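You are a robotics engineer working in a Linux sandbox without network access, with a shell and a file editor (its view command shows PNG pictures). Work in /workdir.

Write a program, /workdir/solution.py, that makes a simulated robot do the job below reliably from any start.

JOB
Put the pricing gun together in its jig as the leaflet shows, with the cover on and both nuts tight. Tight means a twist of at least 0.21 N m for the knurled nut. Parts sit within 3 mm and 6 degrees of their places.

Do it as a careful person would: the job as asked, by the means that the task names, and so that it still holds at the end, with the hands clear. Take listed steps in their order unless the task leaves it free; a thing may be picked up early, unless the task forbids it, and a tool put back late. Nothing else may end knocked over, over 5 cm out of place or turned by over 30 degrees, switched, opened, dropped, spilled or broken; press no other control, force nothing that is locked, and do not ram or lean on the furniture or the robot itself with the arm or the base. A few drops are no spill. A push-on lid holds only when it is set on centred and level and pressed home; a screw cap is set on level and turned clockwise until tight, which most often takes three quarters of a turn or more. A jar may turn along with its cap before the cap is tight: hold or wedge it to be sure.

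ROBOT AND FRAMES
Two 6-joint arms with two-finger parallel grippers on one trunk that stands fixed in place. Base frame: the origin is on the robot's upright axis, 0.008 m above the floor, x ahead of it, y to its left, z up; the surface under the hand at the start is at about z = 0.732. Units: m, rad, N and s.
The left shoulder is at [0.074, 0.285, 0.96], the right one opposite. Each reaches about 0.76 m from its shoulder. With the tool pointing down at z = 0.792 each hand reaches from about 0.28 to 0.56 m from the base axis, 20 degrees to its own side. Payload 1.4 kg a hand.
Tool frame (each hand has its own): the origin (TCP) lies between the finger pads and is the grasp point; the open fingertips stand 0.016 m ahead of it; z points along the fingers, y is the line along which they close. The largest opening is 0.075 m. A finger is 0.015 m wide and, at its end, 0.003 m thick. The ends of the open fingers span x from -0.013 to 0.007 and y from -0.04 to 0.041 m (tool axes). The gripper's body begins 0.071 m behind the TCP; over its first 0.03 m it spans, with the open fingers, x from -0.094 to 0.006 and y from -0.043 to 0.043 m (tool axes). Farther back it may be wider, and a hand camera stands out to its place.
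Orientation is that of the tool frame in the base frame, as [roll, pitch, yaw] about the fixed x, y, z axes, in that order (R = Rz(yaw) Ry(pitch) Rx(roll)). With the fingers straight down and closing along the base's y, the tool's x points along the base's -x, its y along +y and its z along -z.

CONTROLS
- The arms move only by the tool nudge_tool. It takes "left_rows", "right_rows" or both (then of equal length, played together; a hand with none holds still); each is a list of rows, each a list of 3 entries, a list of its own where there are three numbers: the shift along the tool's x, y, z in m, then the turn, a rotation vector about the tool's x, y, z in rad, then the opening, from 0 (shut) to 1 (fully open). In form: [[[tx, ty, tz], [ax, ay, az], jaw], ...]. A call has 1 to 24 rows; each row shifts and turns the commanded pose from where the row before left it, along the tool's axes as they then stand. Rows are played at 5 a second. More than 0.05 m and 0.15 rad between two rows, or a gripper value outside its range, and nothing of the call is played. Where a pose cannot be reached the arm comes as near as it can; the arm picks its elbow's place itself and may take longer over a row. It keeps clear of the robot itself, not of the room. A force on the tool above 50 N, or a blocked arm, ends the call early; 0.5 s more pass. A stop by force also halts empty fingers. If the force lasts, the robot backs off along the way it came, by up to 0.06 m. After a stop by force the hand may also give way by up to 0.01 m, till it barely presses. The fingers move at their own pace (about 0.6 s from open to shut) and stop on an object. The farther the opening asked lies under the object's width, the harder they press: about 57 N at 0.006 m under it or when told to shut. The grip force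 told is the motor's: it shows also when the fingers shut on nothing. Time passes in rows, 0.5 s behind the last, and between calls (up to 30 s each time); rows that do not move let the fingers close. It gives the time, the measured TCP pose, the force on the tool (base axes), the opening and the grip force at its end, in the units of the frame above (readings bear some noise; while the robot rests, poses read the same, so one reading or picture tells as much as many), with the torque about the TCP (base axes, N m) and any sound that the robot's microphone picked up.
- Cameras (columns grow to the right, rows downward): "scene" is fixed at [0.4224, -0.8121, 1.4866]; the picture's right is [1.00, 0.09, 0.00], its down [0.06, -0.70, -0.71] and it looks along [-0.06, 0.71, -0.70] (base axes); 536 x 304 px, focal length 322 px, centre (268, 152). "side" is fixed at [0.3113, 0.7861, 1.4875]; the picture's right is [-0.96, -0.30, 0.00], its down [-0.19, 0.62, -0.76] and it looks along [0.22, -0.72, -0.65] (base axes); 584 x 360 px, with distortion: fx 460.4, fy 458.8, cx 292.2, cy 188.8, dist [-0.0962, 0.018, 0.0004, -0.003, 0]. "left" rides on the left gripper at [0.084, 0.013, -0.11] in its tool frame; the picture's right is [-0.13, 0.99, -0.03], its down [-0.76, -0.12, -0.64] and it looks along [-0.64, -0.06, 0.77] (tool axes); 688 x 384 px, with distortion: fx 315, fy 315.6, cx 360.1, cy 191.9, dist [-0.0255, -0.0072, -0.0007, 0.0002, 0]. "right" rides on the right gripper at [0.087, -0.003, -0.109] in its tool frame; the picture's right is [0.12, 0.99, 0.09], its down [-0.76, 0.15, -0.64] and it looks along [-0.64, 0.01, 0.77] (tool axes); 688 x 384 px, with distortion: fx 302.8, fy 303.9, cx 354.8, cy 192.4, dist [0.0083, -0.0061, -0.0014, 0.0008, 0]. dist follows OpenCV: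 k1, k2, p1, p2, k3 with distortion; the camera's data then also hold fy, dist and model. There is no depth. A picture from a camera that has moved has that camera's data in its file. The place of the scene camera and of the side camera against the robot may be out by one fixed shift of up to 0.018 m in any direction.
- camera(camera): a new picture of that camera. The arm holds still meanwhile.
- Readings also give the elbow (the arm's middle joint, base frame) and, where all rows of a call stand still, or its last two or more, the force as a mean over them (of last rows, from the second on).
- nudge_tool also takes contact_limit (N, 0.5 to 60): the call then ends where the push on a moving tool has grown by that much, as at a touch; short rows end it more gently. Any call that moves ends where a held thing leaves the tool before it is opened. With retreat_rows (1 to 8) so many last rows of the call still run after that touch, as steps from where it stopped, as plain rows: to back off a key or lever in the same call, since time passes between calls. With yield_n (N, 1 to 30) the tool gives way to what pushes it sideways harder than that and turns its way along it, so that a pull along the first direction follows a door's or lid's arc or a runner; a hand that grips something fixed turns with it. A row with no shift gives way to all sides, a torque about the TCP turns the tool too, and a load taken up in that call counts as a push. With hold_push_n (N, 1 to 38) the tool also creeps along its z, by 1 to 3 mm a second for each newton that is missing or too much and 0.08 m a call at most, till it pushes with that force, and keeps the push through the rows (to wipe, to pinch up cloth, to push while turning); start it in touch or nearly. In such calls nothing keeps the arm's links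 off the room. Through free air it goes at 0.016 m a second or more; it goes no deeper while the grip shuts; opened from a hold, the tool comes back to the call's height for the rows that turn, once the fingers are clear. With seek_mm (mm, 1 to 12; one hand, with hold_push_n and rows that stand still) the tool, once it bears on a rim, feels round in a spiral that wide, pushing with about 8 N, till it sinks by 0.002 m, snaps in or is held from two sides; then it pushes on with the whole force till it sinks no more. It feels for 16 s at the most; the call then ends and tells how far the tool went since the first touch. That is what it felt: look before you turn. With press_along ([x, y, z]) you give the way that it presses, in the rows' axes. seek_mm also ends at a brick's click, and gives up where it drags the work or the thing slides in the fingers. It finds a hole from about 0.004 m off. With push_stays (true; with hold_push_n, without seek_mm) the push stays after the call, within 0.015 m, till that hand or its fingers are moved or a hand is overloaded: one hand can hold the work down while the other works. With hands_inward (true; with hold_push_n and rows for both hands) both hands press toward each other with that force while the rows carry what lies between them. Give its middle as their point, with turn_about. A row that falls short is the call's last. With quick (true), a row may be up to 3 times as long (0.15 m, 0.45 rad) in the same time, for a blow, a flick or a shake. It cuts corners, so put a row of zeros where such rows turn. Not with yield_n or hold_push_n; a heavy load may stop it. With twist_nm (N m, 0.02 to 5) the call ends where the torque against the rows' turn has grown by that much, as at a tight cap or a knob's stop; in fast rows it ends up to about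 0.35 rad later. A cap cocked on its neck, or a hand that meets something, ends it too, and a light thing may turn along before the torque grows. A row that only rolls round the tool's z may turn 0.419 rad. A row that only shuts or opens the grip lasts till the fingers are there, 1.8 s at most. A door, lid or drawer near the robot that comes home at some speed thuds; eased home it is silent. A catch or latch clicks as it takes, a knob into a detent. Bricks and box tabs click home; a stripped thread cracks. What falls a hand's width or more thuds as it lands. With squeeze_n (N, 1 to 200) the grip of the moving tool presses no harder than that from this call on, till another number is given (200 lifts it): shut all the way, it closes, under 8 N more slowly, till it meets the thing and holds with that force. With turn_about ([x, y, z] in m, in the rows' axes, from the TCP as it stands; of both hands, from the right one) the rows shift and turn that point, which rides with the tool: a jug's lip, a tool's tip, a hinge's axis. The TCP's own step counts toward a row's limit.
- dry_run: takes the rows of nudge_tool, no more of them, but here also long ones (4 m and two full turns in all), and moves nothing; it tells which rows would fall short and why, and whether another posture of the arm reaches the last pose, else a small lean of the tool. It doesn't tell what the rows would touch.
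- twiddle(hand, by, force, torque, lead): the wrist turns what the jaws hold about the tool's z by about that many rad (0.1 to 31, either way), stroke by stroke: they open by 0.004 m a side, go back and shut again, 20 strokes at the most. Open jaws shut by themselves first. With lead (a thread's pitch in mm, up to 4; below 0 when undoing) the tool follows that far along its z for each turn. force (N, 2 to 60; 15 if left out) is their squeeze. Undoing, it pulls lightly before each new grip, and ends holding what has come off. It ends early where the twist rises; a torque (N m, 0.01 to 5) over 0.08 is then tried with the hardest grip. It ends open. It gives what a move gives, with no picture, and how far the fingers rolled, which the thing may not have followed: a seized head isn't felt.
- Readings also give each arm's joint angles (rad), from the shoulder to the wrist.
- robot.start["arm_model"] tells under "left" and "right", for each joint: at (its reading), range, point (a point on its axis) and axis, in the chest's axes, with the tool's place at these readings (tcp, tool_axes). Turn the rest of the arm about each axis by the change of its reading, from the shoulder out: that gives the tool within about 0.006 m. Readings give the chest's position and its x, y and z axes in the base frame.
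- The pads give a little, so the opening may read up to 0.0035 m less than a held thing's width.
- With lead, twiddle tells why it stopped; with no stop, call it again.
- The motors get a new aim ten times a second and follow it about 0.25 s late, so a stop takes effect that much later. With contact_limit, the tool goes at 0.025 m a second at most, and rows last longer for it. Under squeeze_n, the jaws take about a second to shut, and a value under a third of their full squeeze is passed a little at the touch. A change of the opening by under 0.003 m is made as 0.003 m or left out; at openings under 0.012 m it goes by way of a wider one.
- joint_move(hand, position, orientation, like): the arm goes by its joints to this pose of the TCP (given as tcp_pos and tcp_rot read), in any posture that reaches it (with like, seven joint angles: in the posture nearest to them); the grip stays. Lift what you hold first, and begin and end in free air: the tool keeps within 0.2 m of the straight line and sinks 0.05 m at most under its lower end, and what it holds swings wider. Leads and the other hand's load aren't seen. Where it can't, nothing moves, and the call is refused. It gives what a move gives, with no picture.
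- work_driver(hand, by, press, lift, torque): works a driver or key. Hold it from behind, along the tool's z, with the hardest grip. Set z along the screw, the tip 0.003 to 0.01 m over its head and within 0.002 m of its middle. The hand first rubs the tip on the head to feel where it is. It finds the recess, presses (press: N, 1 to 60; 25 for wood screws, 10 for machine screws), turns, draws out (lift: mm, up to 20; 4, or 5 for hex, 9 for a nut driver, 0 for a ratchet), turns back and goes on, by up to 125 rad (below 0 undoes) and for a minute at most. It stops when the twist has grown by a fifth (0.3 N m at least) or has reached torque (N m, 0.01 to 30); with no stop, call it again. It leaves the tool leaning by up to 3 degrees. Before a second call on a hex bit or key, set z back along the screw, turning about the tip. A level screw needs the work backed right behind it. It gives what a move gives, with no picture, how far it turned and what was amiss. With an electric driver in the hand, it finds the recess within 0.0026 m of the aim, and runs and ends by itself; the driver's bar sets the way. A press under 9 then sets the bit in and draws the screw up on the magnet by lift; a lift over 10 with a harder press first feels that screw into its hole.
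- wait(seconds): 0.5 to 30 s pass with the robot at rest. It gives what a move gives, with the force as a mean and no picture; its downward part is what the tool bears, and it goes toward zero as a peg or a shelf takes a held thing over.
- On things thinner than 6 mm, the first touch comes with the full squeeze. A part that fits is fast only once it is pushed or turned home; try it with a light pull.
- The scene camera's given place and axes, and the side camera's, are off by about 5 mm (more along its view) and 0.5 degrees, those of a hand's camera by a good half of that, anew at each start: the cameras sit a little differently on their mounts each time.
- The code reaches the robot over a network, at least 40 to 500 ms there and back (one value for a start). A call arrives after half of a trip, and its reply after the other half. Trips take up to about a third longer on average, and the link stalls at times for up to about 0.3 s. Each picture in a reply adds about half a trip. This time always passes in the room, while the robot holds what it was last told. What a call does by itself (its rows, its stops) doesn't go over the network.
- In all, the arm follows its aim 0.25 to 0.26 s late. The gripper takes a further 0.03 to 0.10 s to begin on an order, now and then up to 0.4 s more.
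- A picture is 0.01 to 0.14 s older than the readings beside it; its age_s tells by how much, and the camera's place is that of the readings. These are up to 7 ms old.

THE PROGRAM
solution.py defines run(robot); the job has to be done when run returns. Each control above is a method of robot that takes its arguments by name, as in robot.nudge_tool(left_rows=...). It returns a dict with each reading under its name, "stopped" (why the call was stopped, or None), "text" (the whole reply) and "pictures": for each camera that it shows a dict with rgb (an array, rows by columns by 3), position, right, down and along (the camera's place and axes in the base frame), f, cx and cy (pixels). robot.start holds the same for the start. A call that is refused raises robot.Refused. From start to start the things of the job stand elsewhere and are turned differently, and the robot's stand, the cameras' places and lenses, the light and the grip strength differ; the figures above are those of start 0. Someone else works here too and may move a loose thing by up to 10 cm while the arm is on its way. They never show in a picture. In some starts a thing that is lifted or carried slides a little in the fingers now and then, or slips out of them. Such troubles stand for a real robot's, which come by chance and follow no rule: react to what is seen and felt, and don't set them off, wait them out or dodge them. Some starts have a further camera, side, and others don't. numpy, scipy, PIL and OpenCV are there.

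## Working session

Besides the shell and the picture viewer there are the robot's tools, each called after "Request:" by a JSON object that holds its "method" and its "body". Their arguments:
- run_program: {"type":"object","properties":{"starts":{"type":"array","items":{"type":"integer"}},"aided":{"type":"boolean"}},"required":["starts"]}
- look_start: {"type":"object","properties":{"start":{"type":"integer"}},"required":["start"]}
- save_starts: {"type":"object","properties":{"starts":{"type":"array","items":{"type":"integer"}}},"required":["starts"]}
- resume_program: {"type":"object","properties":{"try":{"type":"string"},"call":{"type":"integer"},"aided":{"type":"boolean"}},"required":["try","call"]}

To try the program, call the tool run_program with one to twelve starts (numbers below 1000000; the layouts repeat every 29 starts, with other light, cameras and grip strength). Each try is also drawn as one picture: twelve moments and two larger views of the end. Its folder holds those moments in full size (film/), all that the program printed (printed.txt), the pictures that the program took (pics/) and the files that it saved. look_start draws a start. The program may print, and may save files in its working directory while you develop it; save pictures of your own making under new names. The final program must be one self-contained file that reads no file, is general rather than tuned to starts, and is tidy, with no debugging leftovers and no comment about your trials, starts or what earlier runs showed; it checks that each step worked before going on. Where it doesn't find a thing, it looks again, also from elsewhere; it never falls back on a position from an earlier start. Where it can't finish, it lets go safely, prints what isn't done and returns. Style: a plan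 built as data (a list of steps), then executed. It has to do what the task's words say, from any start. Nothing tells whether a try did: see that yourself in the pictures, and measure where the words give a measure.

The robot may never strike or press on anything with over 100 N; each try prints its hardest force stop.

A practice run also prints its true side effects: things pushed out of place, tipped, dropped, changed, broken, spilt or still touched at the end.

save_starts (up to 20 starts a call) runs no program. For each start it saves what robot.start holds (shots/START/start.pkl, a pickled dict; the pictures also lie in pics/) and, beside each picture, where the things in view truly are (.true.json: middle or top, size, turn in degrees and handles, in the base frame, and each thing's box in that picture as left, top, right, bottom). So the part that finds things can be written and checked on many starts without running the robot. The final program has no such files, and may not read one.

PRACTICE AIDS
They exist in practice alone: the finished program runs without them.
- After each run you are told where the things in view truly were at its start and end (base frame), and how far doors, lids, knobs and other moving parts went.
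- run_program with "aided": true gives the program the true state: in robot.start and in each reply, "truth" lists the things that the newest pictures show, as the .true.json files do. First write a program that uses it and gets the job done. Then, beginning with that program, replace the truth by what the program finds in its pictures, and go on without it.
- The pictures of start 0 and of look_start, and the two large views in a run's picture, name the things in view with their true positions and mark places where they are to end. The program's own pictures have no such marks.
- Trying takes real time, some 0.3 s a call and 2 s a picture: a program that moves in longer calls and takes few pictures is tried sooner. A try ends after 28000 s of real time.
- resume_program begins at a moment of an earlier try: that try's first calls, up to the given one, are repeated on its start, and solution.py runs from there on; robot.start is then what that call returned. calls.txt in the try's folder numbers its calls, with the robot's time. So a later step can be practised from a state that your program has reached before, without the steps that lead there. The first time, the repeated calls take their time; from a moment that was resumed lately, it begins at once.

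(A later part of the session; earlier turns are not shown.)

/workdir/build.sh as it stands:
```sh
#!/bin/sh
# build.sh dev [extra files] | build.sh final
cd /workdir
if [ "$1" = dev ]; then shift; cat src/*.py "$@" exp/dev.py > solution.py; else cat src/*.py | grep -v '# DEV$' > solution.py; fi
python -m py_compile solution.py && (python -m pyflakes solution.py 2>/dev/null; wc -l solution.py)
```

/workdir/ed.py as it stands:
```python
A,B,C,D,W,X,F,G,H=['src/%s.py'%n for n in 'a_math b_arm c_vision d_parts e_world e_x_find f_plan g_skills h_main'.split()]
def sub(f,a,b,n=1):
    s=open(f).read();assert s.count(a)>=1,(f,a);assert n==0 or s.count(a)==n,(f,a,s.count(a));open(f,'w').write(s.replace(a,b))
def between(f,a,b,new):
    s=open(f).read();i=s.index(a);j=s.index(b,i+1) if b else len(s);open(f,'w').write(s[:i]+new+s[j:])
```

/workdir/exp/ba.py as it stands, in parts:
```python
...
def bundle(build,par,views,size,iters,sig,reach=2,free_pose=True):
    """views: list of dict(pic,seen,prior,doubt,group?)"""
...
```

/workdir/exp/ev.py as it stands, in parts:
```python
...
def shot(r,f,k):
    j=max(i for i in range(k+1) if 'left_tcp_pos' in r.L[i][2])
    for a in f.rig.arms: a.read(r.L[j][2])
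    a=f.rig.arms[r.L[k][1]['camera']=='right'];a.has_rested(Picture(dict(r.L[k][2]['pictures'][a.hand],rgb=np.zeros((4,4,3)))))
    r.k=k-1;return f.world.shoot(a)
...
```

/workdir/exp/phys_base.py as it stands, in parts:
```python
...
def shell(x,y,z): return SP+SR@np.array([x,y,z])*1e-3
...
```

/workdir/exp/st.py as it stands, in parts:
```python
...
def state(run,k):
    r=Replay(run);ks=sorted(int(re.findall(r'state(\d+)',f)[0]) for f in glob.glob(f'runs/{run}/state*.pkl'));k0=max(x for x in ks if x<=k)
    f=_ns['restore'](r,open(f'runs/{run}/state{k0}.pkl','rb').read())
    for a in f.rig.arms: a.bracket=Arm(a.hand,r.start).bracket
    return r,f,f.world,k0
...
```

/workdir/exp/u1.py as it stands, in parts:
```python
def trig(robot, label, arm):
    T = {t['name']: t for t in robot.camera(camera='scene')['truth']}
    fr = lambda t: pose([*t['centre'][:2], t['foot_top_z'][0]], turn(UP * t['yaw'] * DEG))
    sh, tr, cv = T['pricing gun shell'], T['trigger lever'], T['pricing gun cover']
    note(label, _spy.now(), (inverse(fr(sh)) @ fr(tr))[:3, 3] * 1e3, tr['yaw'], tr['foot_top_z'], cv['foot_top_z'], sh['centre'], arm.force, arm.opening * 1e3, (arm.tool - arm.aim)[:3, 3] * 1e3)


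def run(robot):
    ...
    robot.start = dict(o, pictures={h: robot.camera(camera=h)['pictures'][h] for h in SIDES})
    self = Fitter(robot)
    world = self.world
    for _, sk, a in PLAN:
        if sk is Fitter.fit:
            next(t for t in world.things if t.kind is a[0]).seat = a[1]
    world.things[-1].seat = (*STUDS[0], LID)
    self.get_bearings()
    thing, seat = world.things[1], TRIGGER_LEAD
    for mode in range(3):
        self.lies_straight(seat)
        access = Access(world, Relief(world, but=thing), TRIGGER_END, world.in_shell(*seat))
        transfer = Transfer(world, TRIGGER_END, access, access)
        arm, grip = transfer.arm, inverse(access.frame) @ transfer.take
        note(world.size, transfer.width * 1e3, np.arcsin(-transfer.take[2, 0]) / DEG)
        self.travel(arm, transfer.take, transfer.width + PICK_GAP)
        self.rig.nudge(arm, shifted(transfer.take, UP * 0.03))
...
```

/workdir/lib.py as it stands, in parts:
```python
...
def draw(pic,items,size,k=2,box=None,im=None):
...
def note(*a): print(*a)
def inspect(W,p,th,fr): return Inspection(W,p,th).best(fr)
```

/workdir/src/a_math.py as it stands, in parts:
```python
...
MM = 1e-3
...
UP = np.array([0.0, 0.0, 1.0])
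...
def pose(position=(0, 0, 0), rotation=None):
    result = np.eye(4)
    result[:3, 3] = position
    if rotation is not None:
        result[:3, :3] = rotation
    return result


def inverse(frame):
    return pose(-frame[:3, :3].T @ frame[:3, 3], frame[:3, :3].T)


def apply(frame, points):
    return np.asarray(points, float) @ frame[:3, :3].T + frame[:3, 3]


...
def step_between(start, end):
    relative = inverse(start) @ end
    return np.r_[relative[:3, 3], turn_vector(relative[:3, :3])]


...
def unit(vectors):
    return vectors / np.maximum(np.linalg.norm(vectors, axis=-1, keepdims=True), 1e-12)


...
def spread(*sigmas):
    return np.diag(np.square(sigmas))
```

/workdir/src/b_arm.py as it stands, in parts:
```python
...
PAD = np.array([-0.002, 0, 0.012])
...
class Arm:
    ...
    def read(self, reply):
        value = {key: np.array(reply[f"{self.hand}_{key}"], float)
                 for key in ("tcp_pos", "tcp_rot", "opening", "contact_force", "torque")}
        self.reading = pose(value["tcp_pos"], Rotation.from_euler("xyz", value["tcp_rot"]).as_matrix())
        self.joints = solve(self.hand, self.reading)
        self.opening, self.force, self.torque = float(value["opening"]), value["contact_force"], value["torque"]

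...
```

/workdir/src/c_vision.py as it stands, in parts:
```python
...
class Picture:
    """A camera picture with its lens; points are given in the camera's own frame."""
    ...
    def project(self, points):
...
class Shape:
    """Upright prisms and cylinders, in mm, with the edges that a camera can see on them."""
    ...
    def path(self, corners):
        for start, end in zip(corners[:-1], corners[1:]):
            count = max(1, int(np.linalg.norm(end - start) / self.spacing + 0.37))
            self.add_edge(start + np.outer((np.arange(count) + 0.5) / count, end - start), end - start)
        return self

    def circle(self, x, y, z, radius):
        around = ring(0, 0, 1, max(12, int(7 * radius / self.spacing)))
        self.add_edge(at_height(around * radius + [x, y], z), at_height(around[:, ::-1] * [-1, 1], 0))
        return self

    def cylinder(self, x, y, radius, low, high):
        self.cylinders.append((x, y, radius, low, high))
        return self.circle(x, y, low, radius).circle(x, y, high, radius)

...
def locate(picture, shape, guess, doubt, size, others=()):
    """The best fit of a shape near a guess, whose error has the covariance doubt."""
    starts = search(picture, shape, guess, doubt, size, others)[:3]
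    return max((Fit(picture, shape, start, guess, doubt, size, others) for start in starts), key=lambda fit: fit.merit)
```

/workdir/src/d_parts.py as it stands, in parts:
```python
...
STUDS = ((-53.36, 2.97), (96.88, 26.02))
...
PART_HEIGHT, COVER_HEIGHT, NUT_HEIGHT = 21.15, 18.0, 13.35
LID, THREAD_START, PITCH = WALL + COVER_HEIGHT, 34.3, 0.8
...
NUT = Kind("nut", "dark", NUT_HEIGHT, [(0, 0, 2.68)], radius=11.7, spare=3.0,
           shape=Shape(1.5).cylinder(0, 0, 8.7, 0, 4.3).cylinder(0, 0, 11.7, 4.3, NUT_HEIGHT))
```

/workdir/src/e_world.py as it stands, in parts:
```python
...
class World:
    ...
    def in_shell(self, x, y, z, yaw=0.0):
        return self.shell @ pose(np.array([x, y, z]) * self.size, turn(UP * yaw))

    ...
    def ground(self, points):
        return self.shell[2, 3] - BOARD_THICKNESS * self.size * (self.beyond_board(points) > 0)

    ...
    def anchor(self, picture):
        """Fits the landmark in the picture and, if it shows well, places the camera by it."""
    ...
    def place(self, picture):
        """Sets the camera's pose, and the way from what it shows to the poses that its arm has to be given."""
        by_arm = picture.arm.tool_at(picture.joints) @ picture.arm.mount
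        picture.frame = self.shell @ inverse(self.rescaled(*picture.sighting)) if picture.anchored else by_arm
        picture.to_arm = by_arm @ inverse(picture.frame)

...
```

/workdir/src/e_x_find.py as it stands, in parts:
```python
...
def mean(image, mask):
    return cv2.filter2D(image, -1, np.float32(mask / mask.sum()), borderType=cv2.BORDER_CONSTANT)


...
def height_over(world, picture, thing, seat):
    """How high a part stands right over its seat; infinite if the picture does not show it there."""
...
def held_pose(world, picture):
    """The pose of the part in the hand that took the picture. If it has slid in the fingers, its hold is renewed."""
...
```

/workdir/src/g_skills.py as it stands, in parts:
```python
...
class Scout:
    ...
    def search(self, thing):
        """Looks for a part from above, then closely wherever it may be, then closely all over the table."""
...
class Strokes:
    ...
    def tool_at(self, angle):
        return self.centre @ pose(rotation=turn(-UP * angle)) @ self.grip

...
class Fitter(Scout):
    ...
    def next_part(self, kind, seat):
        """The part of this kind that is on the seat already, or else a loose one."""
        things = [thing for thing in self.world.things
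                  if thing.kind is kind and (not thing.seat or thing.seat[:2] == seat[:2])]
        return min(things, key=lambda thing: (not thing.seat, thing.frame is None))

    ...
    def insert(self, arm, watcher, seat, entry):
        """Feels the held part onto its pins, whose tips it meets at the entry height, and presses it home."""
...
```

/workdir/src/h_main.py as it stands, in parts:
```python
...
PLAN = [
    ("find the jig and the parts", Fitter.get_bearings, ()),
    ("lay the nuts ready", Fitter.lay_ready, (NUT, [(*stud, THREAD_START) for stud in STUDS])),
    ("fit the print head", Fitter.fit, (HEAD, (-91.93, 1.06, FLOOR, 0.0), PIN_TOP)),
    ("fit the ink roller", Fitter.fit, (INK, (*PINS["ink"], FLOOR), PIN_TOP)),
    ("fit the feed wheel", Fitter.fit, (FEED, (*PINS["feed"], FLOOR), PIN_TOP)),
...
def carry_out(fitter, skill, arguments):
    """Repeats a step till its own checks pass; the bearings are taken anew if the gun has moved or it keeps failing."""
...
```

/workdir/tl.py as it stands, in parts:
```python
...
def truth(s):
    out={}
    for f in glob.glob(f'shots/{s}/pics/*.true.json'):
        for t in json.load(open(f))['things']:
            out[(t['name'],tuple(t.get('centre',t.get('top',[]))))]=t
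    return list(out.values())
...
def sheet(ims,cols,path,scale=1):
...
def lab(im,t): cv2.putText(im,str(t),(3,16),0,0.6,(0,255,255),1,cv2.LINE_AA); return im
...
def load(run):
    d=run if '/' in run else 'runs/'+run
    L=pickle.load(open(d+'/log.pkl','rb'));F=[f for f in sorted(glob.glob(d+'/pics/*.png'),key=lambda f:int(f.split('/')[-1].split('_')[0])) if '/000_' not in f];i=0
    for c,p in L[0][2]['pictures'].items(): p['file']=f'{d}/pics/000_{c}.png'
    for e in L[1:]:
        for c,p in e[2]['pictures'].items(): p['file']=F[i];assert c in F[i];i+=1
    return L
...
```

View /workdir/v/a.png

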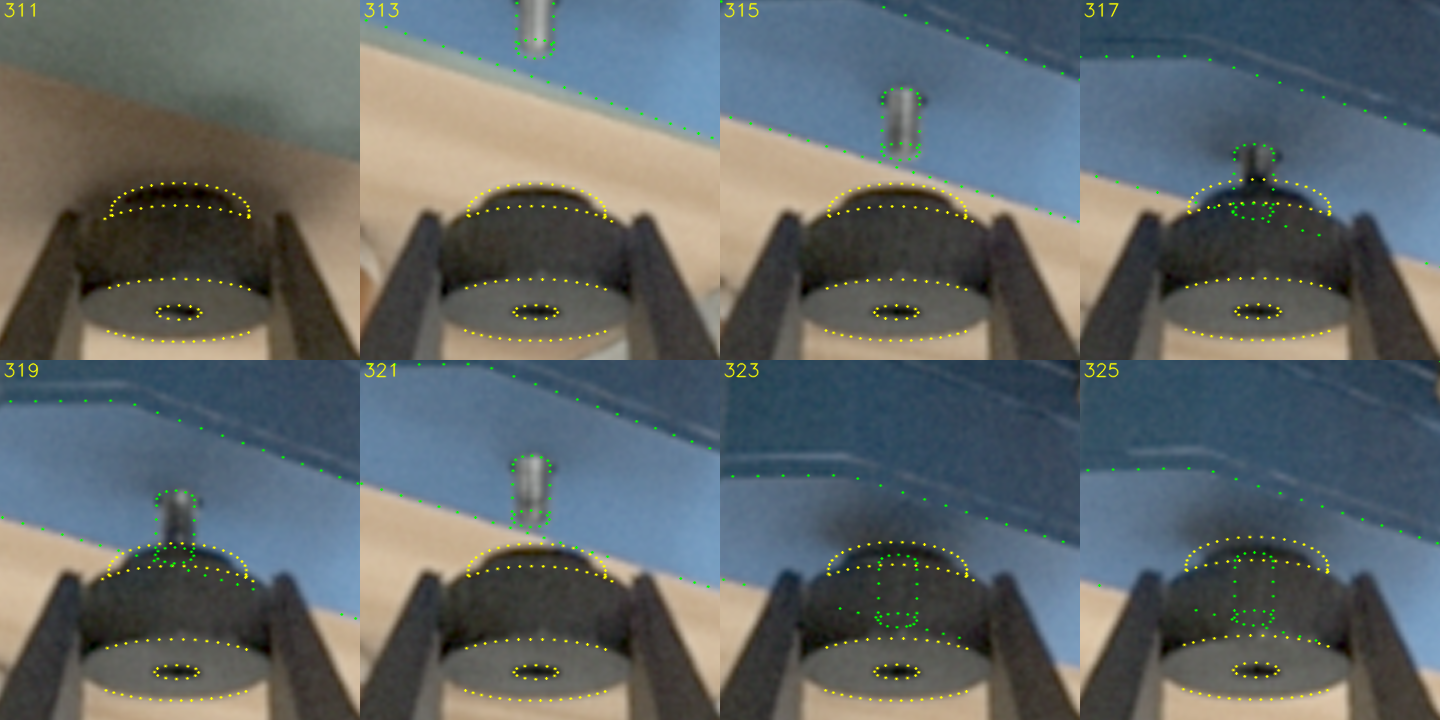

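```bash
cd /workdir && export OMP_NUM_THREADS=1; cat exp/ba_nut.py; cat exp/ev.py | head -30; python - <<'E'
import glob,re,numpy as np
R=[]
for d in sorted(glob.glob('runs/02[35678]_*')+glob.glob('runs/031_*')):
    T=open(d+'/dbg.txt').read().split('\n');tilt=0
    for i,l in enumerate(T):
        m=re.search(r'plan nut (\w+) (\S+)',l)
        if m: tilt=float(m[2])
        if 'PUSH nut' in l and 'over nut' in T[i+1]:
            miss=[float(x) for x in re.search(r'miss \[(.*?)\]',l)[1].split()];ov=[float(x) for x in re.search(r'\[(.*?)\]',T[i+1])[1].split()]
            o2=re.search(r'over nut.*\[(.*?)\]',T[i+2]);R.append((tilt,*miss,ov[2],float(o2[1].split()[2]) if o2 else np.nan))
R=np.array(R);np.set_printoptions(precision=2,suppress=True)
for lo,hi in((-20,7),(7,12),(12,17),(17,22),(22,50)):
    s=R[(R[:,0]>lo)&(R[:,0]<hi)];print(lo,hi,len(s),np.nanmean(s,0)[1:],np.nanstd(s,0)[1:],np.nanmin(s,0)[3:],np.nanmax(s,0)[3:])
E
```

```text
from ba import *
B={'nut':(lambda p:Shape(1.5).cylinder(0,0,p[0],p[1],13.35).cylinder(0,0,p[2],0,p[1]).circle(0,0,13.35,p[3]),[11.8,4,9,2.7]),
 'label roll':(lambda p:Shape(1.5).cylinder(0,0,p[0],p[1],p[2]).circle(0,0,p[5],p[3]).circle(0,0,p[5],p[4]),[23.5,0,20.1,8.62,11.32,20.5]),
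 'feed wheel':(lambda p:Shape(1.5).cylinder(0,0,p[0],p[1],p[2]).circle(0,0,p[2],p[3]),[15.2,0,21.15,2.8]),
 'ink roller':(lambda p:Shape(1.5).cylinder(0,0,p[0],p[1],p[2]).circle(0,0,p[2],p[3]),[6.58,0,21.15,2.8]),
 'guide roller':(lambda p:Shape(1.5).cylinder(0,0,p[0],p[1],p[2]).circle(0,0,p[2],p[3]),[7.68,0,21.15,2.8])}
V={n:[] for n in B}
for d in sorted(glob.glob('runs/011_*')):
    r=Replay(d);w=Worker(r);P=w.get_bearings();W=w.world
    for p in P:
        for k,F,t in true_things(W,all_truth(r.L)):
            g=inverse(p.frame)@F
            if k.name not in B or t['tilt']>2 or np.linalg.norm(g[:3,3])>0.36 or not p.anchored: continue
            dd=spread(.005,.005,.0008,.004,.004,.001)
            f=locate(p,B[k.name][0](B[k.name][1]),g,dd,W.size)
            if f.visible>0.95 and f.support>0.7: V[k.name].append(dict(pic=p,seen=pose(f.seen[:3,3]*MM/W.size,f.seen[:3,:3]),prior=pose(g[:3,3]*MM/W.size,g[:3,:3]),doubt=dd))
        p.maps={};p.tones=None
for n,(b,par) in B.items():
    for reach in (2,1.5): par,sg=bundle(b,par,V[n],MM,3,1.0,reach=reach)
    print(n,len(V[n]),par.round(2),sg.round(2),np.mean([v['sup'] for v in V[n]]))
"""ev.py RUN...: survey detection and sight accuracy against truth."""
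import sys,re; sys.path.insert(0,'.')
import lib
from lib import *
lib.note=lambda *a:None
def setup(run):
    r=Replay(run);f=Fitter(r);return r,f,f.world
def shot(r,f,k):
    j=max(i for i in range(k+1) if 'left_tcp_pos' in r.L[i][2])
    for a in f.rig.arms: a.read(r.L[j][2])
    a=f.rig.arms[r.L[k][1]['camera']=='right'];a.has_rested(Picture(dict(r.L[k][2]['pictures'][a.hand],rgb=np.zeros((4,4,3)))))
    r.k=k-1;return f.world.shoot(a)
def bearings(r,f):
    W=f.world;ks=[k for k,e in enumerate(r.L) if e[0]=='camera'];P=[shot(r,f,k) for k in ks[:8]]
    f.find_shell(P)
    for p in P: W.anchor(p)
    for k in ks[8:14]: W.anchor(shot(r,f,k))
    return P
def mid(W,kind,fr): return apply(fr,UP*kind.height*W.size/2)
def true_at(W,r,k):
    sh=[t for t in all_truth(r.L[:27]) if t['name']=='pricing gun shell']
    return true_things(W,sh+[t for t in (all_truth(r.L[:27]) if k is None else r.L[k][2]['truth']) if t['name']!='pricing gun shell'])
def err(W,kind,fr,T):
    c=[(np.linalg.norm(mid(W,kind,fr)-mid(W,kind,g)),g,t) for kk,g,t in T if kk is kind];d,g,t=min(c,key=lambda x:x[0])
    return (mid(W,kind,fr)-mid(W,kind,g))*1e3,lean_of(fr)/DEG-t['tilt'],0 if kind.round else wrap(yaw_of(fr)-yaw_of(g))/DEG,t['tilt']
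if __name__=='__main__':
  rnd=np.random.default_rng(0)
  for run in sys.argv[1:]:
    r,f,W=setup(run);P=bearings(r,f);f.take_stock(P);T=true_at(W,r,None);out=[]
    for t in W.things:
-20 7 43 [-0.88 -0.5   6.47 -1.22 -1.35] [0.89 1.05 1.27 0.96 1.03] [ 4.2  -2.95 -3.68] [9.61 0.54 0.47]
7 12 23 [-1.6  -0.49  6.78 -1.16 -1.35] [1.08 1.3  1.08 0.74 0.81] [ 5.06 -2.73 -2.87] [9.17 0.36 0.43]
12 17 17 [-1.26 -1.47  6.24 -0.65 -1.02] [0.93 1.05 1.12 0.73 0.85] [ 4.73 -2.5  -2.89] [9.34 0.72 0.16]
17 22 23 [-1.01 -0.92  5.98 -0.91 -1.06] [1.09 1.09 0.76 0.79 0.84] [ 5.06 -2.47 -3.03] [7.75 0.61 0.75]
22 50 8 [-1.02 -0.82  5.71 -0.95 -1.12] [1.37 0.92 0.55 0.46 0.52] [ 4.78 -1.52 -1.87] [ 6.65 -0.05 -0.3 ]
```

```bash
cd /workdir && export OMP_NUM_THREADS=1 && cat exp/ba.py; cat > exp/nutviews.py <<'E'
"""collects views of nuts on their studs (held after the push, released, tight) with anchored camera poses"""
import sys;sys.path.insert(0,'/workdir')
from exp.st import *
import pickle
out=[]
for d in sorted(glob.glob('runs/02[5678]_*')+glob.glob('runs/031_*')):
    run=d[5:];T=open(d+'/dbg.txt').read().split('\n');steps=[i for i,l in enumerate(T) if 'STEP screw' in l]
    for si,i0 in enumerate(steps):
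        i1=next(i for i in range(i0+1,len(T)) if 'STEP' in T[i] or 'real s' in T[i]);S=T[i0:i1];num=lambda l:int(l.split()[0])
        if any('TROUBLE' in l and 'where it was' not in l and 'otherwise' not in l for l in S): continue
        try:
            js=next(j for j,l in enumerate(S) if ' strokes' in l);jp=max(j for j in range(js) if ' PUSH' in S[j]);jg=max(j for j in range(js) if ' shut' in S[j]);jt=max(j for j,l in enumerate(S) if 'over nut' in l)
        except (StopIteration,ValueError): continue
        r,f,W,k0=state(run,num(S[0]));tilt=float([l for l in S if 'plan nut' in l][-1].split()[4])
        ks=dict(sight=num([l for l in S[:jg] if ' sight' in l][-1]),grip=num(S[jg+1]),hover=num([l for l in S[:jp] if 'hover' in l][-1]),push=num(S[jp]),free=num(S[js]),tight=num(S[jt]));rec=dict(run=run,stud=si,tilt=tilt)
        for name,k in ks.items():
            p=shot(r,f,k);W.anchor(p)
            rec[name]=dict(k=k,data=r.L[k][2]['pictures'][p.arm.hand],frame=inverse(W.shell)@p.frame,hidden=np.packbits(p.hidden),anchored=p.anchored,size=W.size,mount=p.arm.mount,to_arm=inverse(W.shell)@p.to_arm@W.shell)
        out.append(rec)
    print(run,len(out),flush=True)
pickle.dump(out,open('exp/nutviews.pkl','wb'))
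E
python exp/nutviews.py | tail -3; python -c "
from tl import *
for s in (100,101,102,103):
    T=truth(s);print([(t['name'],t['size']) for t in T if 'nut' in t['name'] or 'shell' in t['name']])"
```

```text
import sys; sys.path.insert(0,'.')
from lib import *
def tool_of(p):
    h=p['cam'];r=p['read']
    return pose(r[h+'_tcp_pos'],Rotation.from_euler('xyz',r[h+'_tcp_rot']).as_matrix())
def mk(p):
    pic=Picture(p);T=tool_of(p);w=p['read'][p['cam']+'_opening']*500
    for s in(-1,1):
        for part in ([(6,0,16),(6,2.5,16),(-4,0,16),(6,7,-13),(6,1,-13),(-27,1,-13)],[(6,7,-13),(6,1,-13),(-27,1,-13),(6,24,-53),(6,24,-70),(-55,3,-45),(-55,3,-70),(-30,24,-70)]):
            X=np.array(part,float);X[:,1]=s*(X[:,1]+w);paint(pic.hidden,pic.pixels(apply(T,X*MM)),True)
    paint(pic.hidden,pic.pixels(apply(T,np.array([(x,y,z) for x in(6,-60) for y in(-50,50) for z in(-60,-100)])*MM)),True)
    pic.hidden=cv2.dilate(pic.hidden,cv2.getStructuringElement(cv2.MORPH_ELLIPSE,(29,29)))
    return pic
def bundle(build,par,views,size,iters,sig,reach=2,free_pose=True):
    """views: list of dict(pic,seen,prior,doubt,group?)"""
    par=np.array(par,float);par0=par.copy();n=len(par)
    for it in range(iters):
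        sh=build(par);shs=[build(par+1e-5*np.eye(n)[i]) for i in range(n)]
        H=np.diag(1/np.square(sig*np.ones(n)));g=-H@(par-par0);back=[]
        for v in views:
            o=Outline(v['pic'],sh,v['seen'],size)
            if len(o.points)<8: continue
            px,nr,J=o.place(v['seen']);m,w=find_edges(v['pic'],px,nr,reach)
            eye=inverse(v['seen'])[:3,3]/size
            Jp=np.column_stack([np.sum((s.edges(eye)[0][o.index]*size-o.points)*J[:,:3],1)*1e5 for s in shs])
            w=w/(1+(m/(0.4*reach))**2)**2/0.64
            S=np.linalg.inv(v['doubt'])
            A=J.T@(J*w[:,None])+S;Bm=J.T@(Jp*w[:,None]);a=J.T@(w*m)-S@step_between(v['prior'],v['seen'])
            H+=Jp.T@(Jp*w[:,None])-Bm.T@np.linalg.solve(A,Bm);g+=Jp.T@(w*m)-Bm.T@np.linalg.solve(A,a)
            back.append((v,A,Bm,a));v['sup']=np.mean(np.abs(m)<0.7);v['med']=np.median(np.abs(m))
        d=np.linalg.solve(H,g);par+=d
        for v,A,Bm,a in back: v['seen']=stepped(v['seen'],np.linalg.solve(A,a-Bm@d))
    return par,np.sqrt(np.diag(np.linalg.inv(H)))
def blueness(pic):
    r,g,b=np.moveaxis(pic.soft,2,0);return ((b-r)/(b+r+20)*3).clip(0,1).astype(np.float32)
def cam_doubt(seen,t,r):
    J=np.column_stack([step_between(seen,stepped(np.eye(4),e*1e-6)@seen)*1e6 for e in np.eye(6)])
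    return J@spread(t,t,t,r,r,r)@J.T
028_start1050 89
031_start1052 91
031_start1055 93
[('knurled nut', [0.024, 0.024, 0.013]), ('knurled nut', [0.024, 0.024, 0.013]), ('pricing gun shell', [0.255, 0.136, 0.038])]
[('knurled nut', [0.024, 0.024, 0.013]), ('knurled nut', [0.024, 0.024, 0.013]), ('pricing gun shell', [0.255, 0.137, 0.039])]
[('knurled nut', [0.024, 0.024, 0.013]), ('knurled nut', [0.024, 0.024, 0.013]), ('pricing gun shell', [0.255, 0.137, 0.039])]
[('knurled nut', [0.024, 0.024, 0.013]), ('knurled nut', [0.024, 0.024, 0.013]), ('pricing gun shell', [0.252, 0.135, 0.038])]
```

```bash
cd /workdir && export OMP_NUM_THREADS=1 && cat > exp/nv.py <<'E'
import sys;sys.path.insert(0,'/workdir')
from lib import *
import pickle
R=pickle.load(open('exp/nutviews.pkl','rb'))
def pic(v):
    p=Picture(dict(v['data'],rgb=cv2.imread(v['data']['file'])[...,::-1].copy()));p.frame=v['frame'];p.anchored=v['anchored']
    p.hidden=np.unpackbits(v['hidden']).reshape(p.height,p.width);return p
def sharp(p): return np.percentile(np.abs(cv2.Laplacian(p.soft.mean(2),cv2.CV_32F)),99.7)
if __name__=='__main__':
    ims=[]
    for rec in sorted(R,key=lambda r:-r['tilt'])[:8]:
        for n in('hover','free'):
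            v=rec[n];p=pic(v);s=v['size'];F=pose(np.r_[STUDS[rec['stud']],THREAD_START-1+(10 if n=='hover' else 0)]*s)
            f=locate(p,NUT.shape,inverse(p.frame)@F,spread(.001,.001,.004,.01,.01,.01),s);c=p.project(apply(f.seen,UP*6*s))
            im=(255*(p.rgb[...,::-1]/255)**.55).astype(np.uint8)
            ims.append(lab(draw(p,[(NUT.shape,f.seen)],s,5.5,(c[0]-32,c[1]-27,64,54),im),rec['run'][9:]+' %d'%rec['tilt']))
    sheet(ims,4,'v/a.png')
E
python exp/nv.py
```

```text
(no output)
```

View /workdir/v/a.png

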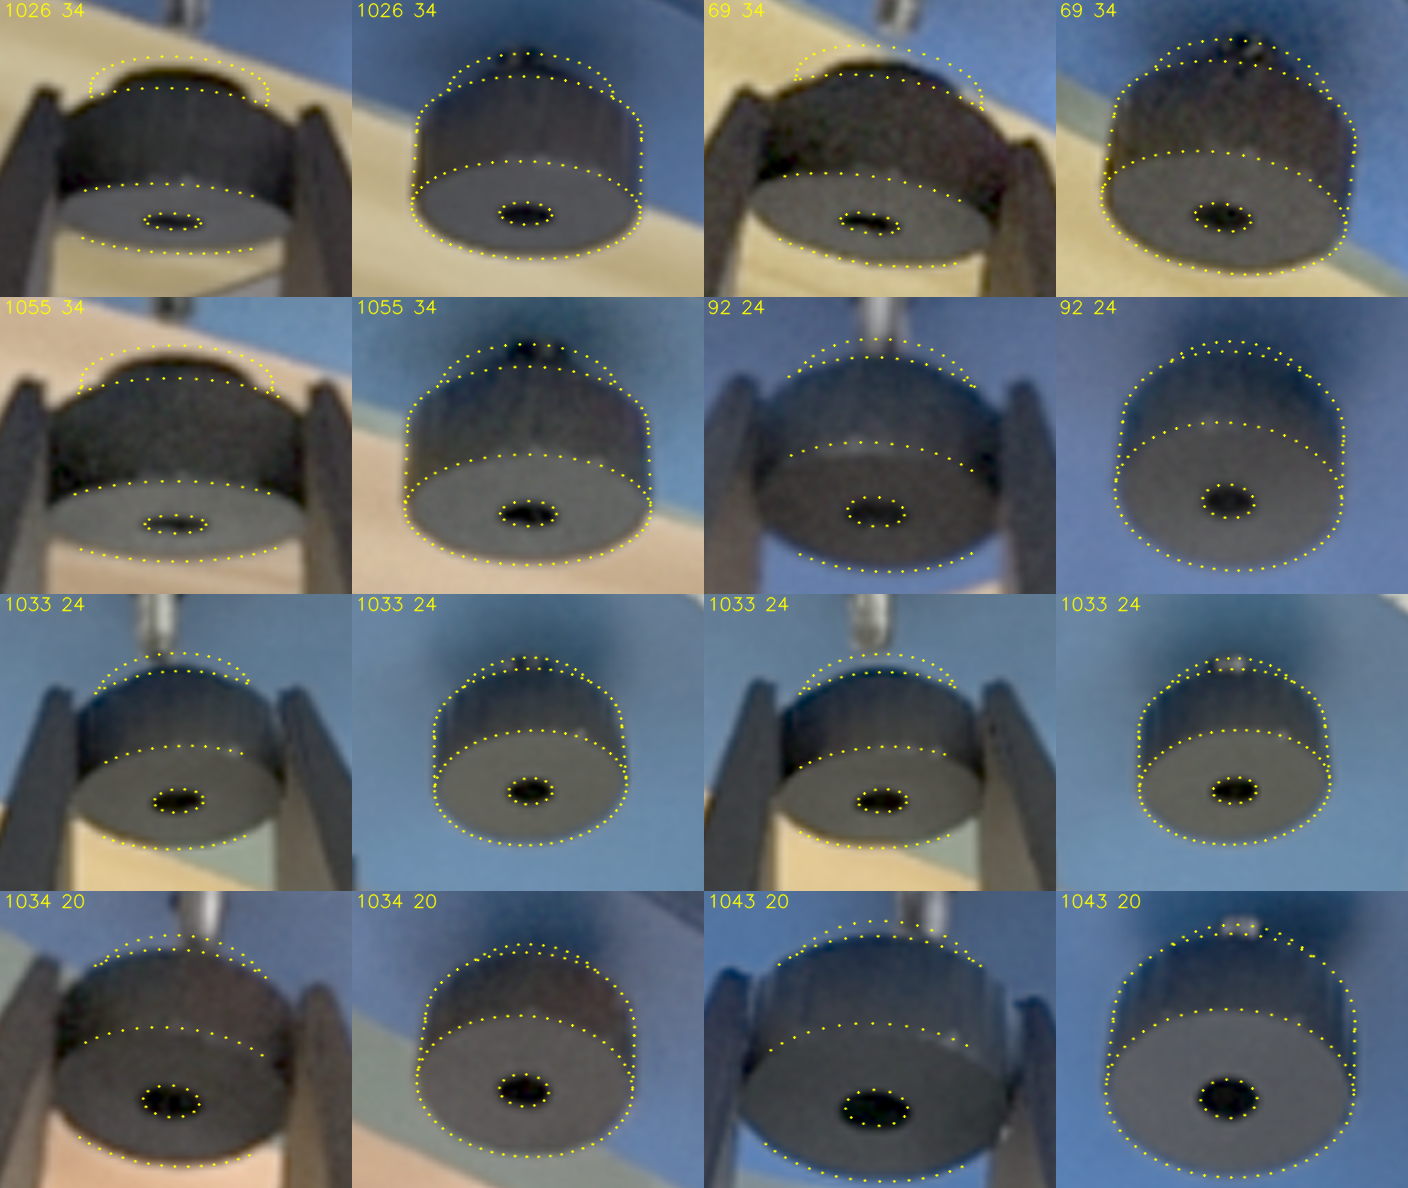

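```bash
cd /workdir && export OMP_NUM_THREADS=1 && cat > exp/nv2.py <<'E'
import sys;sys.path.insert(0,'/workdir')
from exp.nv import *
from exp.ba import bundle
b=lambda p:Shape(1.5).cylinder(0,0,p[0],p[1],13.35).cylinder(0,0,p[2],p[4],p[1]).circle(0,0,13.35,p[3])
par0=[11.8,4.1,6.8,2.7,0]
for names,lo in((('free','tight'),-50),(('hover','free'),22),(('hover','free'),30)):
    V=[];par=par0
    for rec in [r for r in R if r['tilt']>lo][::2 if lo<0 else 1]:
        for n in names:
            v=rec[n];p=pic(v);s=v['size'];F=pose(np.r_[STUDS[rec['stud']],{'free':THREAD_START-1,'tight':LID,'hover':THREAD_START+9}[n]]*s)
            dd=spread(*([.002]*2 if n=='hover' else [.0004]*2),.0004 if n=='tight' else .004,.01,.01,.01);g=inverse(p.frame)@F
            f=locate(p,b(par),g,dd,s);p.maps={};p.rgb=None
            if p.anchored and f.support>0.6: V.append(dict(pic=p,n=n,seen=pose(f.seen[:3,3]*MM/s,f.seen[:3,:3]),prior=pose(g[:3,3]*MM/s,g[:3,:3]),doubt=dd))
    for reach in (2,1.5): par,sg=bundle(b,par,V,MM,3,np.array([1,1,1,1,.05]),reach=reach)
    print(names,lo,len(V),par.round(2),sg.round(2),np.mean([v['sup'] for v in V]),[np.mean([step_between(v['prior'],v['seen'])[:3]*1e3 for v in V if v['n']==n],0) for n in names])
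E
python exp/nv2.py
```

```text
('free', 'tight') -50 91 [11.52  4.34  7.06  2.73  0.01] [0.01 0.03 0.11 0.02 0.05] 0.8123083005223345 [array([-0.216, -0.037,  0.039]), array([-0.177, -0.184, -0.018])]
('hover', 'free') 22 12 [11.45  4.16  6.81  2.68  0.04] [0.04 0.07 0.1  0.06 0.05] 0.8414631891659283 [array([-0.659, -0.427,  0.397]), array([-0.111, -0.033,  0.06 ])]
('hover', 'free') 30 6 [11.47  4.1   6.85  2.75  0.02] [0.06 0.09 0.11 0.09 0.05] 0.846083399358697 [array([-0.279, -0.251,  1.011]), array([-0.064, -0.021,  0.026])]
```

```bash
cd /workdir && export OMP_NUM_THREADS=1 && cat > exp/nv3.py <<'E'
"""nut in the hand on its stud: miss along the line of sight, old and new shape"""
import sys;sys.path.insert(0,'/workdir')
from exp.st import *
import pickle
R=pickle.load(open('exp/nutviews.pkl','rb'))
b=lambda p:Shape(1.5).cylinder(0,0,p[2],0,p[1]).cylinder(0,0,p[0],p[1],13.35).circle(0,0,13.35,p[3])
S=[b([11.7,4.3,8.7,2.68]),b([11.5,4.25,6.85,2.7]),b([11.7,4.25,6.85,2.7])];out=[]
for rec in R:
    r,f,W,k0=state(rec['run'],rec['sight']['k']);seat=(*STUDS[rec['stud']],THREAD_START);nut=f.next_part(NUT,seat);P={}
    for n in('sight','grip','hover','push','free'): P[n]=shot(r,f,rec[n]['k']);W.anchor(P[n])
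    for p in P.values(): W.place(p)
    arm=P['grip'].arm;tg=arm.tool_at(P['grip'].joints);rough=pose([*apply(tg,PAD)[:2],W.shell[2,3]]);rough[2,3]=W.ground(rough[:3,3]);row=[]
    for s in S:
        NUT.shape=s;arm.held=None;sc,fr=inspect(W,P['sight'],nut,rough);arm.held=nut
        arm.hold=inverse(tg)@P['sight'].to_arm@fr;arm.hold[1,3]=0;hk=arm.hold
        tool=P['grip'].frame@inverse(arm.mount);st=tool@arm.hold;st[2,3]=fr[2,3];hs=arm.hold=inverse(tool)@st;arm.hold=inverse(tool)@held_pose(W,P['grip'])
        p=P['push'];tp=p.frame@inverse(arm.mount);hh=arm.mount@inverse(P['hover'].frame)@held_pose(W,P['hover']);d=unit((W.in_shell(*seat)-p.frame)[:2,3])
        row.append([(x-W.in_shell(*seat))[:2,3]@d*1e3 for x in(tp@hk,tp@hs,tp@arm.hold,tp@hh,held_pose(W,p))]+[sc])
        arm.held=None;row[-1]+=[height_over(W,P[n],nut,seat)*1e3 for n in('push','free')]
    out.append((rec['tilt'],row))
pickle.dump(out,open('exp/nv3.pkl','wb'))
t=np.array([o[0] for o in out]);X=np.array([o[1] for o in out]);np.set_printoptions(precision=2)
for lo,hi in((-20,12),(12,22),(22,50)):
    x=X[(t>lo)&(t<hi)];print(lo,hi,len(x))
    for i in range(3): print('  ',x[:,i].mean(0),x[:,i].std(0),x[:,i,6].min())
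print(X[t>22][:,:2,:5].reshape(-1,10))
E
python exp/nv3.py
```

```text
-20 12 54
   [ 0.74  0.73  1.04  1.48  1.26  0.61   inf -1.31] [1.08 1.08 1.14 0.97 1.49 0.14  nan 1.  ] -2.990745531622707
   [ 0.2   0.2   0.17  0.33  0.26  0.61 -0.93 -0.9 ] [0.98 0.98 0.92 0.93 1.02 0.13 0.91 0.98] -2.705799686515964
   [ 0.74  0.74  0.97  1.29  1.14  0.61 -1.15 -1.32] [1.08 1.09 1.   0.94 0.98 0.14 0.9  1.  ] -3.002877538862081
12 22 33
   [ 1.43  1.43  1.6   1.67  1.76  0.74 -0.68 -0.95] [1.34 1.33 1.39 1.22 1.26 0.12 0.73 0.78] -2.4611451324996203
   [ 0.49  0.49  0.38  0.25  0.53  0.76 -0.56 -0.68] [1.16 1.16 1.23 1.06 1.15 0.12 0.74 0.76] -2.416395248973857
   [ 1.38  1.38  1.44  1.32  1.63  0.76 -0.67 -0.96] [1.27 1.26 1.33 1.16 1.23 0.12 0.74 0.77] -2.5221626837369504
22 50 6
   [-0.06 -0.06  0.65  0.23  0.14  0.75 -1.01 -1.15] [1.2  1.21 1.05 0.9  0.9  0.14 0.33 0.44] -1.5147315463589495
   [-0.51 -0.51 -0.15  0.62 -0.    0.83 -0.95 -0.98] [0.76 0.77 0.54 0.45 0.61 0.07 0.3  0.4 ] -1.3428987304570095
   [ 0.41  0.41  0.55  1.17  0.7   0.83 -1.   -1.14] [0.71 0.71 0.57 0.54 0.65 0.07 0.32 0.43] -1.4977753900726753
[[-2.21 -2.22 -1.3  -1.57 -1.18 -2.01 -2.02 -1.28 -0.25 -1.21]
 [ 0.3   0.29  0.5   1.21  0.96 -0.72 -0.73  0.08  1.03  0.33]
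 [ 1.45  1.45  1.32  0.28  0.37  0.49  0.49  0.17  0.98  0.68]
 [ 0.68  0.68  1.72  1.01  1.27 -0.18 -0.18 -0.3   0.39 -0.06]
 [ 0.44  0.44  0.09  0.38  0.33 -0.3  -0.3   0.1   0.59  0.39]
 [-1.   -1.    1.57  0.11 -0.9  -0.32 -0.31  0.35  0.98 -0.12]]
numpy/_core/_methods.py:190: RuntimeWarning: invalid value encountered in subtract
  x = asanyarray(arr - arrmean)
```

```bash
cd /workdir && export OMP_NUM_THREADS=1 && python - <<'E'
from ed import *
sub(D,"cylinder(0, 0, 8.7, 0, 4.3).cylinder(0, 0, 11.7, 4.3, NUT_HEIGHT)","cylinder(0, 0, 6.85, 0, 4.25).cylinder(0, 0, 11.5, 4.25, NUT_HEIGHT)")
E
python exp/r55.py | grep -v slid; grep -B7 -A6 CAUGHT runs/0[12]*/dbg.txt | cut -c6-150 | head -80; sed -n 272,296p runs/029_start1055/calls.txt | tr '\n' ';'
```

```text
305  sight nut 0.89 [-0.51  0.95 -0.41 -0.02 -0.02 -0.  ] True
307  sight nut 0.77 [ 0.85  0.06 -0.42 -0.07 -0.02 -0.  ] True
kin hold [ 6.628  0.    18.538]
standing [ 7.022  0.003 19.098]
311   hold 0.9 0.6 [-1.25  0.01 -1.14 -0.03 -1.12  0.02]
hold [ 5.399  0.026 18.089]
311   hold 0.91 0.59 [ 0.34  0.   -0.48  0.01 -0.09 -0.01]
   miss [-110.937  104.383   47.54 ] hold [ 5.399  0.026 18.089] to_arm [-0. -0.  0.] 0.7241379 True
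313   hold 0.9 0.6 [-0.07 -0.02  0.15  0.07  0.08 -0.05]
   miss [  1.575   0.41  -22.092] hold [ 5.399  0.026 18.089] to_arm [-0.036  0.03   2.566] 0.74339414 False
315   hold 0.86 0.6 [-0.16 -0.05  0.2   0.11  0.28 -0.08]
   miss [ 4.527  3.197 -8.732] hold [ 5.399  0.026 18.089] to_arm [-0.51   0.655  1.919] 0.7550735 False
317   hold 0.86 0.6 [ 0.02  0.   -0.03  0.05  0.25 -0.03]
   miss [1.652 0.111 1.774] hold [ 5.399  0.026 18.089] to_arm [-1.1   -0.267  2.245] 0.8049498 False
319   hold 0.88 0.6 [-0.01 -0.04  0.03  0.05  0.25 -0.04]
   miss [ 5.012  2.599 -2.334] hold [ 5.399  0.026 18.089] to_arm [0.107 0.284 2.313] 0.77264214 False
321   hold 0.89 0.6 [-0.13 -0.08  0.16  0.07  0.24 -0.05]
   miss [ 6.125  2.705 -8.13 ] hold [ 5.399  0.026 18.089] to_arm [ 0.692 -1.075  2.297] 0.79847646 False
321   over nut 0.58 43.62 [-0.13 -0.25 10.26  0.68 -0.02 -0.  ] True
323   hold 0.92 0.59 [ 0.34 -0.04 -0.37 -0.02  0.15  0.01]
   miss [7.317 4.596 5.728] hold [ 5.399  0.026 18.089] to_arm [-0.093 -1.598  1.818] 0.8046563 False
323   over nut 0.59 44.85 [ 0.04 -0.08 -4.15  0.65  0.36  0.  ] True
325   hold 0.9 0.59 [ 0.05  0.01  0.1   0.08  0.16 -0.07]
   miss [6.68  3.616 5.686] hold [ 5.399  0.026 18.089] to_arm [ 0.983 -0.247  2.186] 0.8504001 False
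325   over nut 0.5 37.18 [-0.08 -0.24 -4.05  0.24 -0.18 -0.  ] True
272 401.3 s nudge_tool;273 401.5 s camera;274 404.3 s nudge_tool;275 404.4 s camera;276 405.7 s nudge_tool;277 405.8 s camera;278 407.7 s nudge_tool;279 407.9 s camera;280 409.1 s nudge_tool;281 409.2 s camera;282 410.3 s nudge_tool;283 410.4 s camera;284 412.1 s nudge_tool;285 412.2 s camera;286 415.5 s nudge_tool;287 415.6 s camera;288 417.7 s nudge_tool;289 417.9 s camera;290 421.5 s nudge_tool;291 425.2 s nudge_tool;292 425.3 s camera;293 427.8 s nudge_tool;294 427.9 s camera;295 431.6 s nudge_tool;296 431.7 s camera;
```

```bash
cd /workdir && python - <<'E'
s=open('exp/u1.py').read()
s=s[:s.index("    thing, seat = world.things[1]")]+'''    for goal, skill, arguments in PLAN[-3:]:
        note('STEP', goal)
        print(goal, carry_out(self, skill, arguments))
        trig(robot, goal, self.rig.arms[1])
'''
open('exp/u2.py','w').write(s)
E
./build.sh dev exp/u2.py
```

```text
2049 solution.py
```

Request:
{"method": "resume_program", "body": {"try": "029_start1052", "call": 294, "aided": true}}

```text
start 1052: the program ran to its end; ended at 613 s after 122 calls; force stops 0; side effects: none; picture: runs/032_start1052/film.png
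truly, at the start (base frame, m): price label roll middle [0.428, -0.183, 0.769], turned -11.0 degrees; guide roller middle [0.463, -0.279, 0.769], turned 106.0 degrees; feed wheel middle [0.526, -0.312, 0.769], turned -15.0 degrees; ink roller middle [0.616, -0.26, 0.76], turned 106.0 degrees; print head middle [0.607, 0.185, 0.769], turned 168.0 degrees; trigger lever middle [0.506, 0.27, 0.769], turned 57.0 degrees; pricing gun cover middle [0.356, 0.175, 0.768], turned -100.0 degrees; knurled nut middle [0.589, -0.168, 0.765], turned 63.0 degrees; knurled nut middle [0.589, -0.3, 0.765], turned 56.0 degrees; pricing gun parts board middle [0.443, 0.017, 0.758], turned -92.0 degrees; pricing gun shell middle [0.507, 0.013, 0.778], turned -92.0 degrees
truly, at the end (base frame, m): price label roll middle [0.543, 0.031, 0.773], turned 8.0 degrees; trigger lever middle [0.482, -0.018, 0.773], turned -92.0 degrees; pricing gun cover middle [0.507, 0.014, 0.78], turned -93.0 degrees; knurled nut middle [0.512, 0.069, 0.796], turned -43.0 degrees; knurled nut middle [0.529, -0.088, 0.796], turned 77.0 degrees; pricing gun parts board middle [0.443, 0.017, 0.758], turned -92.0 degrees; pricing gun shell middle [0.507, 0.013, 0.778], turned -93.0 degrees
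  the nut takes a twist of 0.44 N m
screw on the nut at the handle True
set the trigger straight True
take the hands clear True
```

```bash
cd /workdir && export OMP_NUM_THREADS=1 && grep -vE "swing|twist |aim" runs/032_start1052/dbg.txt | cut -c1-170; cat exp/sv.py; grep -n "" src/h_main.py | sed -n 1,25p
```

```text
31 find nut [0.88, 0.22, 0.0] (array([ 598.03, -293.73,  758.59]), 0, 0)
31 STEP screw on the nut at the handle
31 plan nut right -9.99 6.3 False
33  sight nut 0.77 [-0.62 -0.82 -0.15 -0.03 -0.12 -0.  ] False
35  sight nut 0.6 [-0.85  0.83 -2.04 -0.   -0.03 -0.  ] False
41  at grip [-0.24 -2.91  3.36] [1.9 1.3 2.8]
42  shut 23.3 24.58
43   hold 0.67 0.53 [-5.33  0.77 -0.14 -0.01  0.67 -0.08]
43   slid? 0.76 0.64 7.84 [-6.31  0.91  1.27 -0.09  0.09 -0.12]
46   hold 0.96 0.53 [ 0.33 -0.11  0.07 -0.03 -0.09  0.02]
46  hover [ -3.84  15.27 -17.3 ] [-0.69  0.02 -0.12] True
48   hold 0.89 0.53 [ 0.06 -0.16  0.48  0.01 -0.46  0.04]
48  hover [-1.14  1.41  0.69] [0.75 0.38 0.14] True
50   hold 0.8 0.53 [ 0.06 -0.1   0.49 -0.   -0.27  0.02]
50  TRY nut miss [-1.4   0.92  5.41] lag [ 2.97 -2.2   8.12] [3.3 0.  3. ]
52   hold 0.71 0.53 [ 0.12 -0.11  0.49  0.01 -0.53  0.03]
52   slid? 0.91 0.71 0.51 [-1.08  0.14  2.81  0.1  -3.02 -0.06]
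52  PUSH nut miss [-0.98  1.56  8.74] lag [ 3.49 -1.86  4.04] [8.7 3.  3.1]
52   over nut 0.74 39.84 [ 0.1   0.37 -1.96 -0.32  0.56  0.  ] True
54   over nut 0.78 80.0 [ 0.17  0.35 -1.39 -0.29  0.01  0.  ] True
54 strokes right 130.0 20.0
104 TIGHT [0.1  0.24 0.31 0.3  0.24 0.38 0.5 ] 39.47
106   over nut 0.86 89.0 [ 0.08 -0.09  0.76 -0.43 -0.44 -0.  ] True
107 screw on the nut at the handle 594.8 [ 32.11 -20.35   4.  ] -89.0 [0.762, 0.784] [0.77, 0.789] [0.507, 0.013, 0.778] [-0.9  0.2 -2.5] 40.3 [-0.4  -1.42 -5.04]
107 STEP set the trigger straight
109   offset 0.98 122.0 [-0.11  3.32 -0.4   0.11 -0.03  4.39] True
109 plan end right 10.0 0.58
119   offset 1.0 124.0 [-0.29  0.54 -0.51  0.1   0.03  0.91] True
120 set the trigger straight 609.4 [ 32.27 -23.34   4.  ] -92.0 [0.762, 0.784] [0.77, 0.789] [0.507, 0.013, 0.778] [-1.3 -2.4 -0.1] 1.3 [ 1.32 -0.45  2.71]
120 STEP take the hands clear
122 take the hands clear 612.7 [ 32.27 -23.34   4.  ] -92.0 [0.762, 0.784] [0.77, 0.789] [0.507, 0.013, 0.778] [4.2 1.3 2.6] 1.3 [ 1.18  2.2  -2.19]
122 real s 432.65 cpu 6.12
"""sv.py RUN...: first-survey detection against truth (handles retaken pictures)"""
import sys,time;sys.path.insert(0,'.')
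from exp.ev import *
import exp.ev
def bearings(r,f):
    W=f.world;L=r.L;ks=[k for k,e in enumerate(L[:-1]) if e[0]=='camera' and not(L[k+1][0]=='camera' and L[k+1][1]==e[1])];P=[shot(r,f,k) for k in ks[:8]]
    f.find_shell(P)
    for p in P: W.anchor(p)
    for k in ks[8:14]: W.anchor(shot(r,f,k))
    return P
if __name__=='__main__':
  for run in sys.argv[1:]:
    r,f,W=setup(run);t0=time.time();P=bearings(r,f);t1=time.time();f.take_stock(P);T=true_at(W,r,None);out=[]
    for t in W.things:
        if t.frame is None: out.append('MISSING '+t.kind.name);continue
        e,l,y,tt=err(W,t.kind,t.frame,T)
        if np.linalg.norm(e)>8 or abs(l)>4 or abs(y)>6: out.append('%s %.2f %s lean %+.0f/%d yaw %.0f'%(t.kind.name,t.score,e.round(),l,tt,y))
    print(run,'%.0f+%.0fs'%(t1-t0,time.time()-t1),out,flush=True)
1:
2:
3:# ---------------------------------------------------------------- the job
4:
5:# The trigger has play on its pins and creeps one way while a nut is turned, so it is first set a little the other way.
6:TRIGGER_SEAT, TRIGGER_LEAD = (31.03, -23.5, FLOOR, -0.3 * DEG), (30.95, -24.15, FLOOR, -1.1 * DEG)
7:
8:PLAN = [
9:    ("find the jig and the parts", Fitter.get_bearings, ()),
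10:    ("lay the nuts ready", Fitter.lay_ready, (NUT, [(*stud, THREAD_START) for stud in STUDS])),
11:    ("fit the print head", Fitter.fit, (HEAD, (-91.93, 1.06, FLOOR, 0.0), PIN_TOP)),
12:    ("fit the ink roller", Fitter.fit, (INK, (*PINS["ink"], FLOOR), PIN_TOP)),
13:    ("fit the feed wheel", Fitter.fit, (FEED, (*PINS["feed"], FLOOR), PIN_TOP)),
14:    ("fit the label roll", Fitter.fit, (ROLL, (*HUB, FLOOR), PIN_TOP)),
15:    ("fit the guide roller", Fitter.fit, (GUIDE, (*PINS["guide"], FLOOR), PIN_TOP)),
16:    ("fit the trigger", Fitter.fit, (TRIGGER, TRIGGER_LEAD, PIN_TOP)),
17:    ("put the cover on", Fitter.fit, (COVER, (0.0, 0.0, WALL, 0.0), 24.0)),
18:    ("screw on the nut at the head", Fitter.screw_on, (STUDS[0],)),
19:    ("screw on the nut at the handle", Fitter.screw_on, (STUDS[1],)),
20:    ("set the trigger straight", Fitter.straighten, (TRIGGER_SEAT,)),
21:    ("take the hands clear", Fitter.stand_clear, ()),
22:]
23:ATTEMPTS = 10
24:
25:
```

```bash
cd /workdir && export OMP_NUM_THREADS=1 && timeout 570 python exp/sv.py $(ls runs | grep -E '^02[678]_') 2>&1 | cut -c1-200
```

```text
026_start1021 3+13s []
026_start1022 3+15s []
026_start1023 3+12s []
026_start1024 3+14s []
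026_start1025 3+10s []
026_start1026 3+11s []
026_start1027 3+13s ['label roll 0.79 [ 5. -6.  1.] lean +0/0 yaw 0']
026_start1028 3+12s []
026_start1029 3+11s []
026_start1030 3+13s ['cover 0.99 [-9.  5. -1.] lean +1/0 yaw 1', 'trigger 0.95 [-10.   6.   1.] lean +0/0 yaw 1']
026_start1031 3+12s ['cover 1.00 [10. 28. -1.] lean +0/0 yaw 0']
026_start1032 3+11s []
027_start1033 3+10s []
027_start1034 3+10s []
027_start1035 3+12s []
027_start1036 3+13s []
027_start1037 3+11s []
027_start1038 3+12s []
027_start1039 3+10s []
027_start1040 3+11s ['label roll 0.83 [-3.  1.  1.] lean +10/0 yaw 0']
027_start1041 3+12s ['MISSING feed wheel']
027_start1042 3+12s ['trigger 0.86 [-4. 12.  0.] lean +0/0 yaw -0']
027_start1043 3+10s ['ink roller 0.99 [-3. -8.  0.] lean +0/0 yaw 0', 'guide roller 0.96 [-3. -9. -0.] lean +0/0 yaw 0']
027_start88 3+12s ['trigger 0.82 [ 9. -2. -1.] lean +0/0 yaw -2']
028_start1033 3+10s []
028_start1041 3+12s ['MISSING feed wheel']
028_start1042 3+15s ['trigger 0.87 [-6. 12. 34.] lean +4/0 yaw -1']
028_start1044 3+12s []
028_start1045 3+10s []
028_start1046 3+12s []
028_start1047 3+9s []
028_start1048 3+15s []
028_start1049 3+11s []
028_start1050 3+14s []
```

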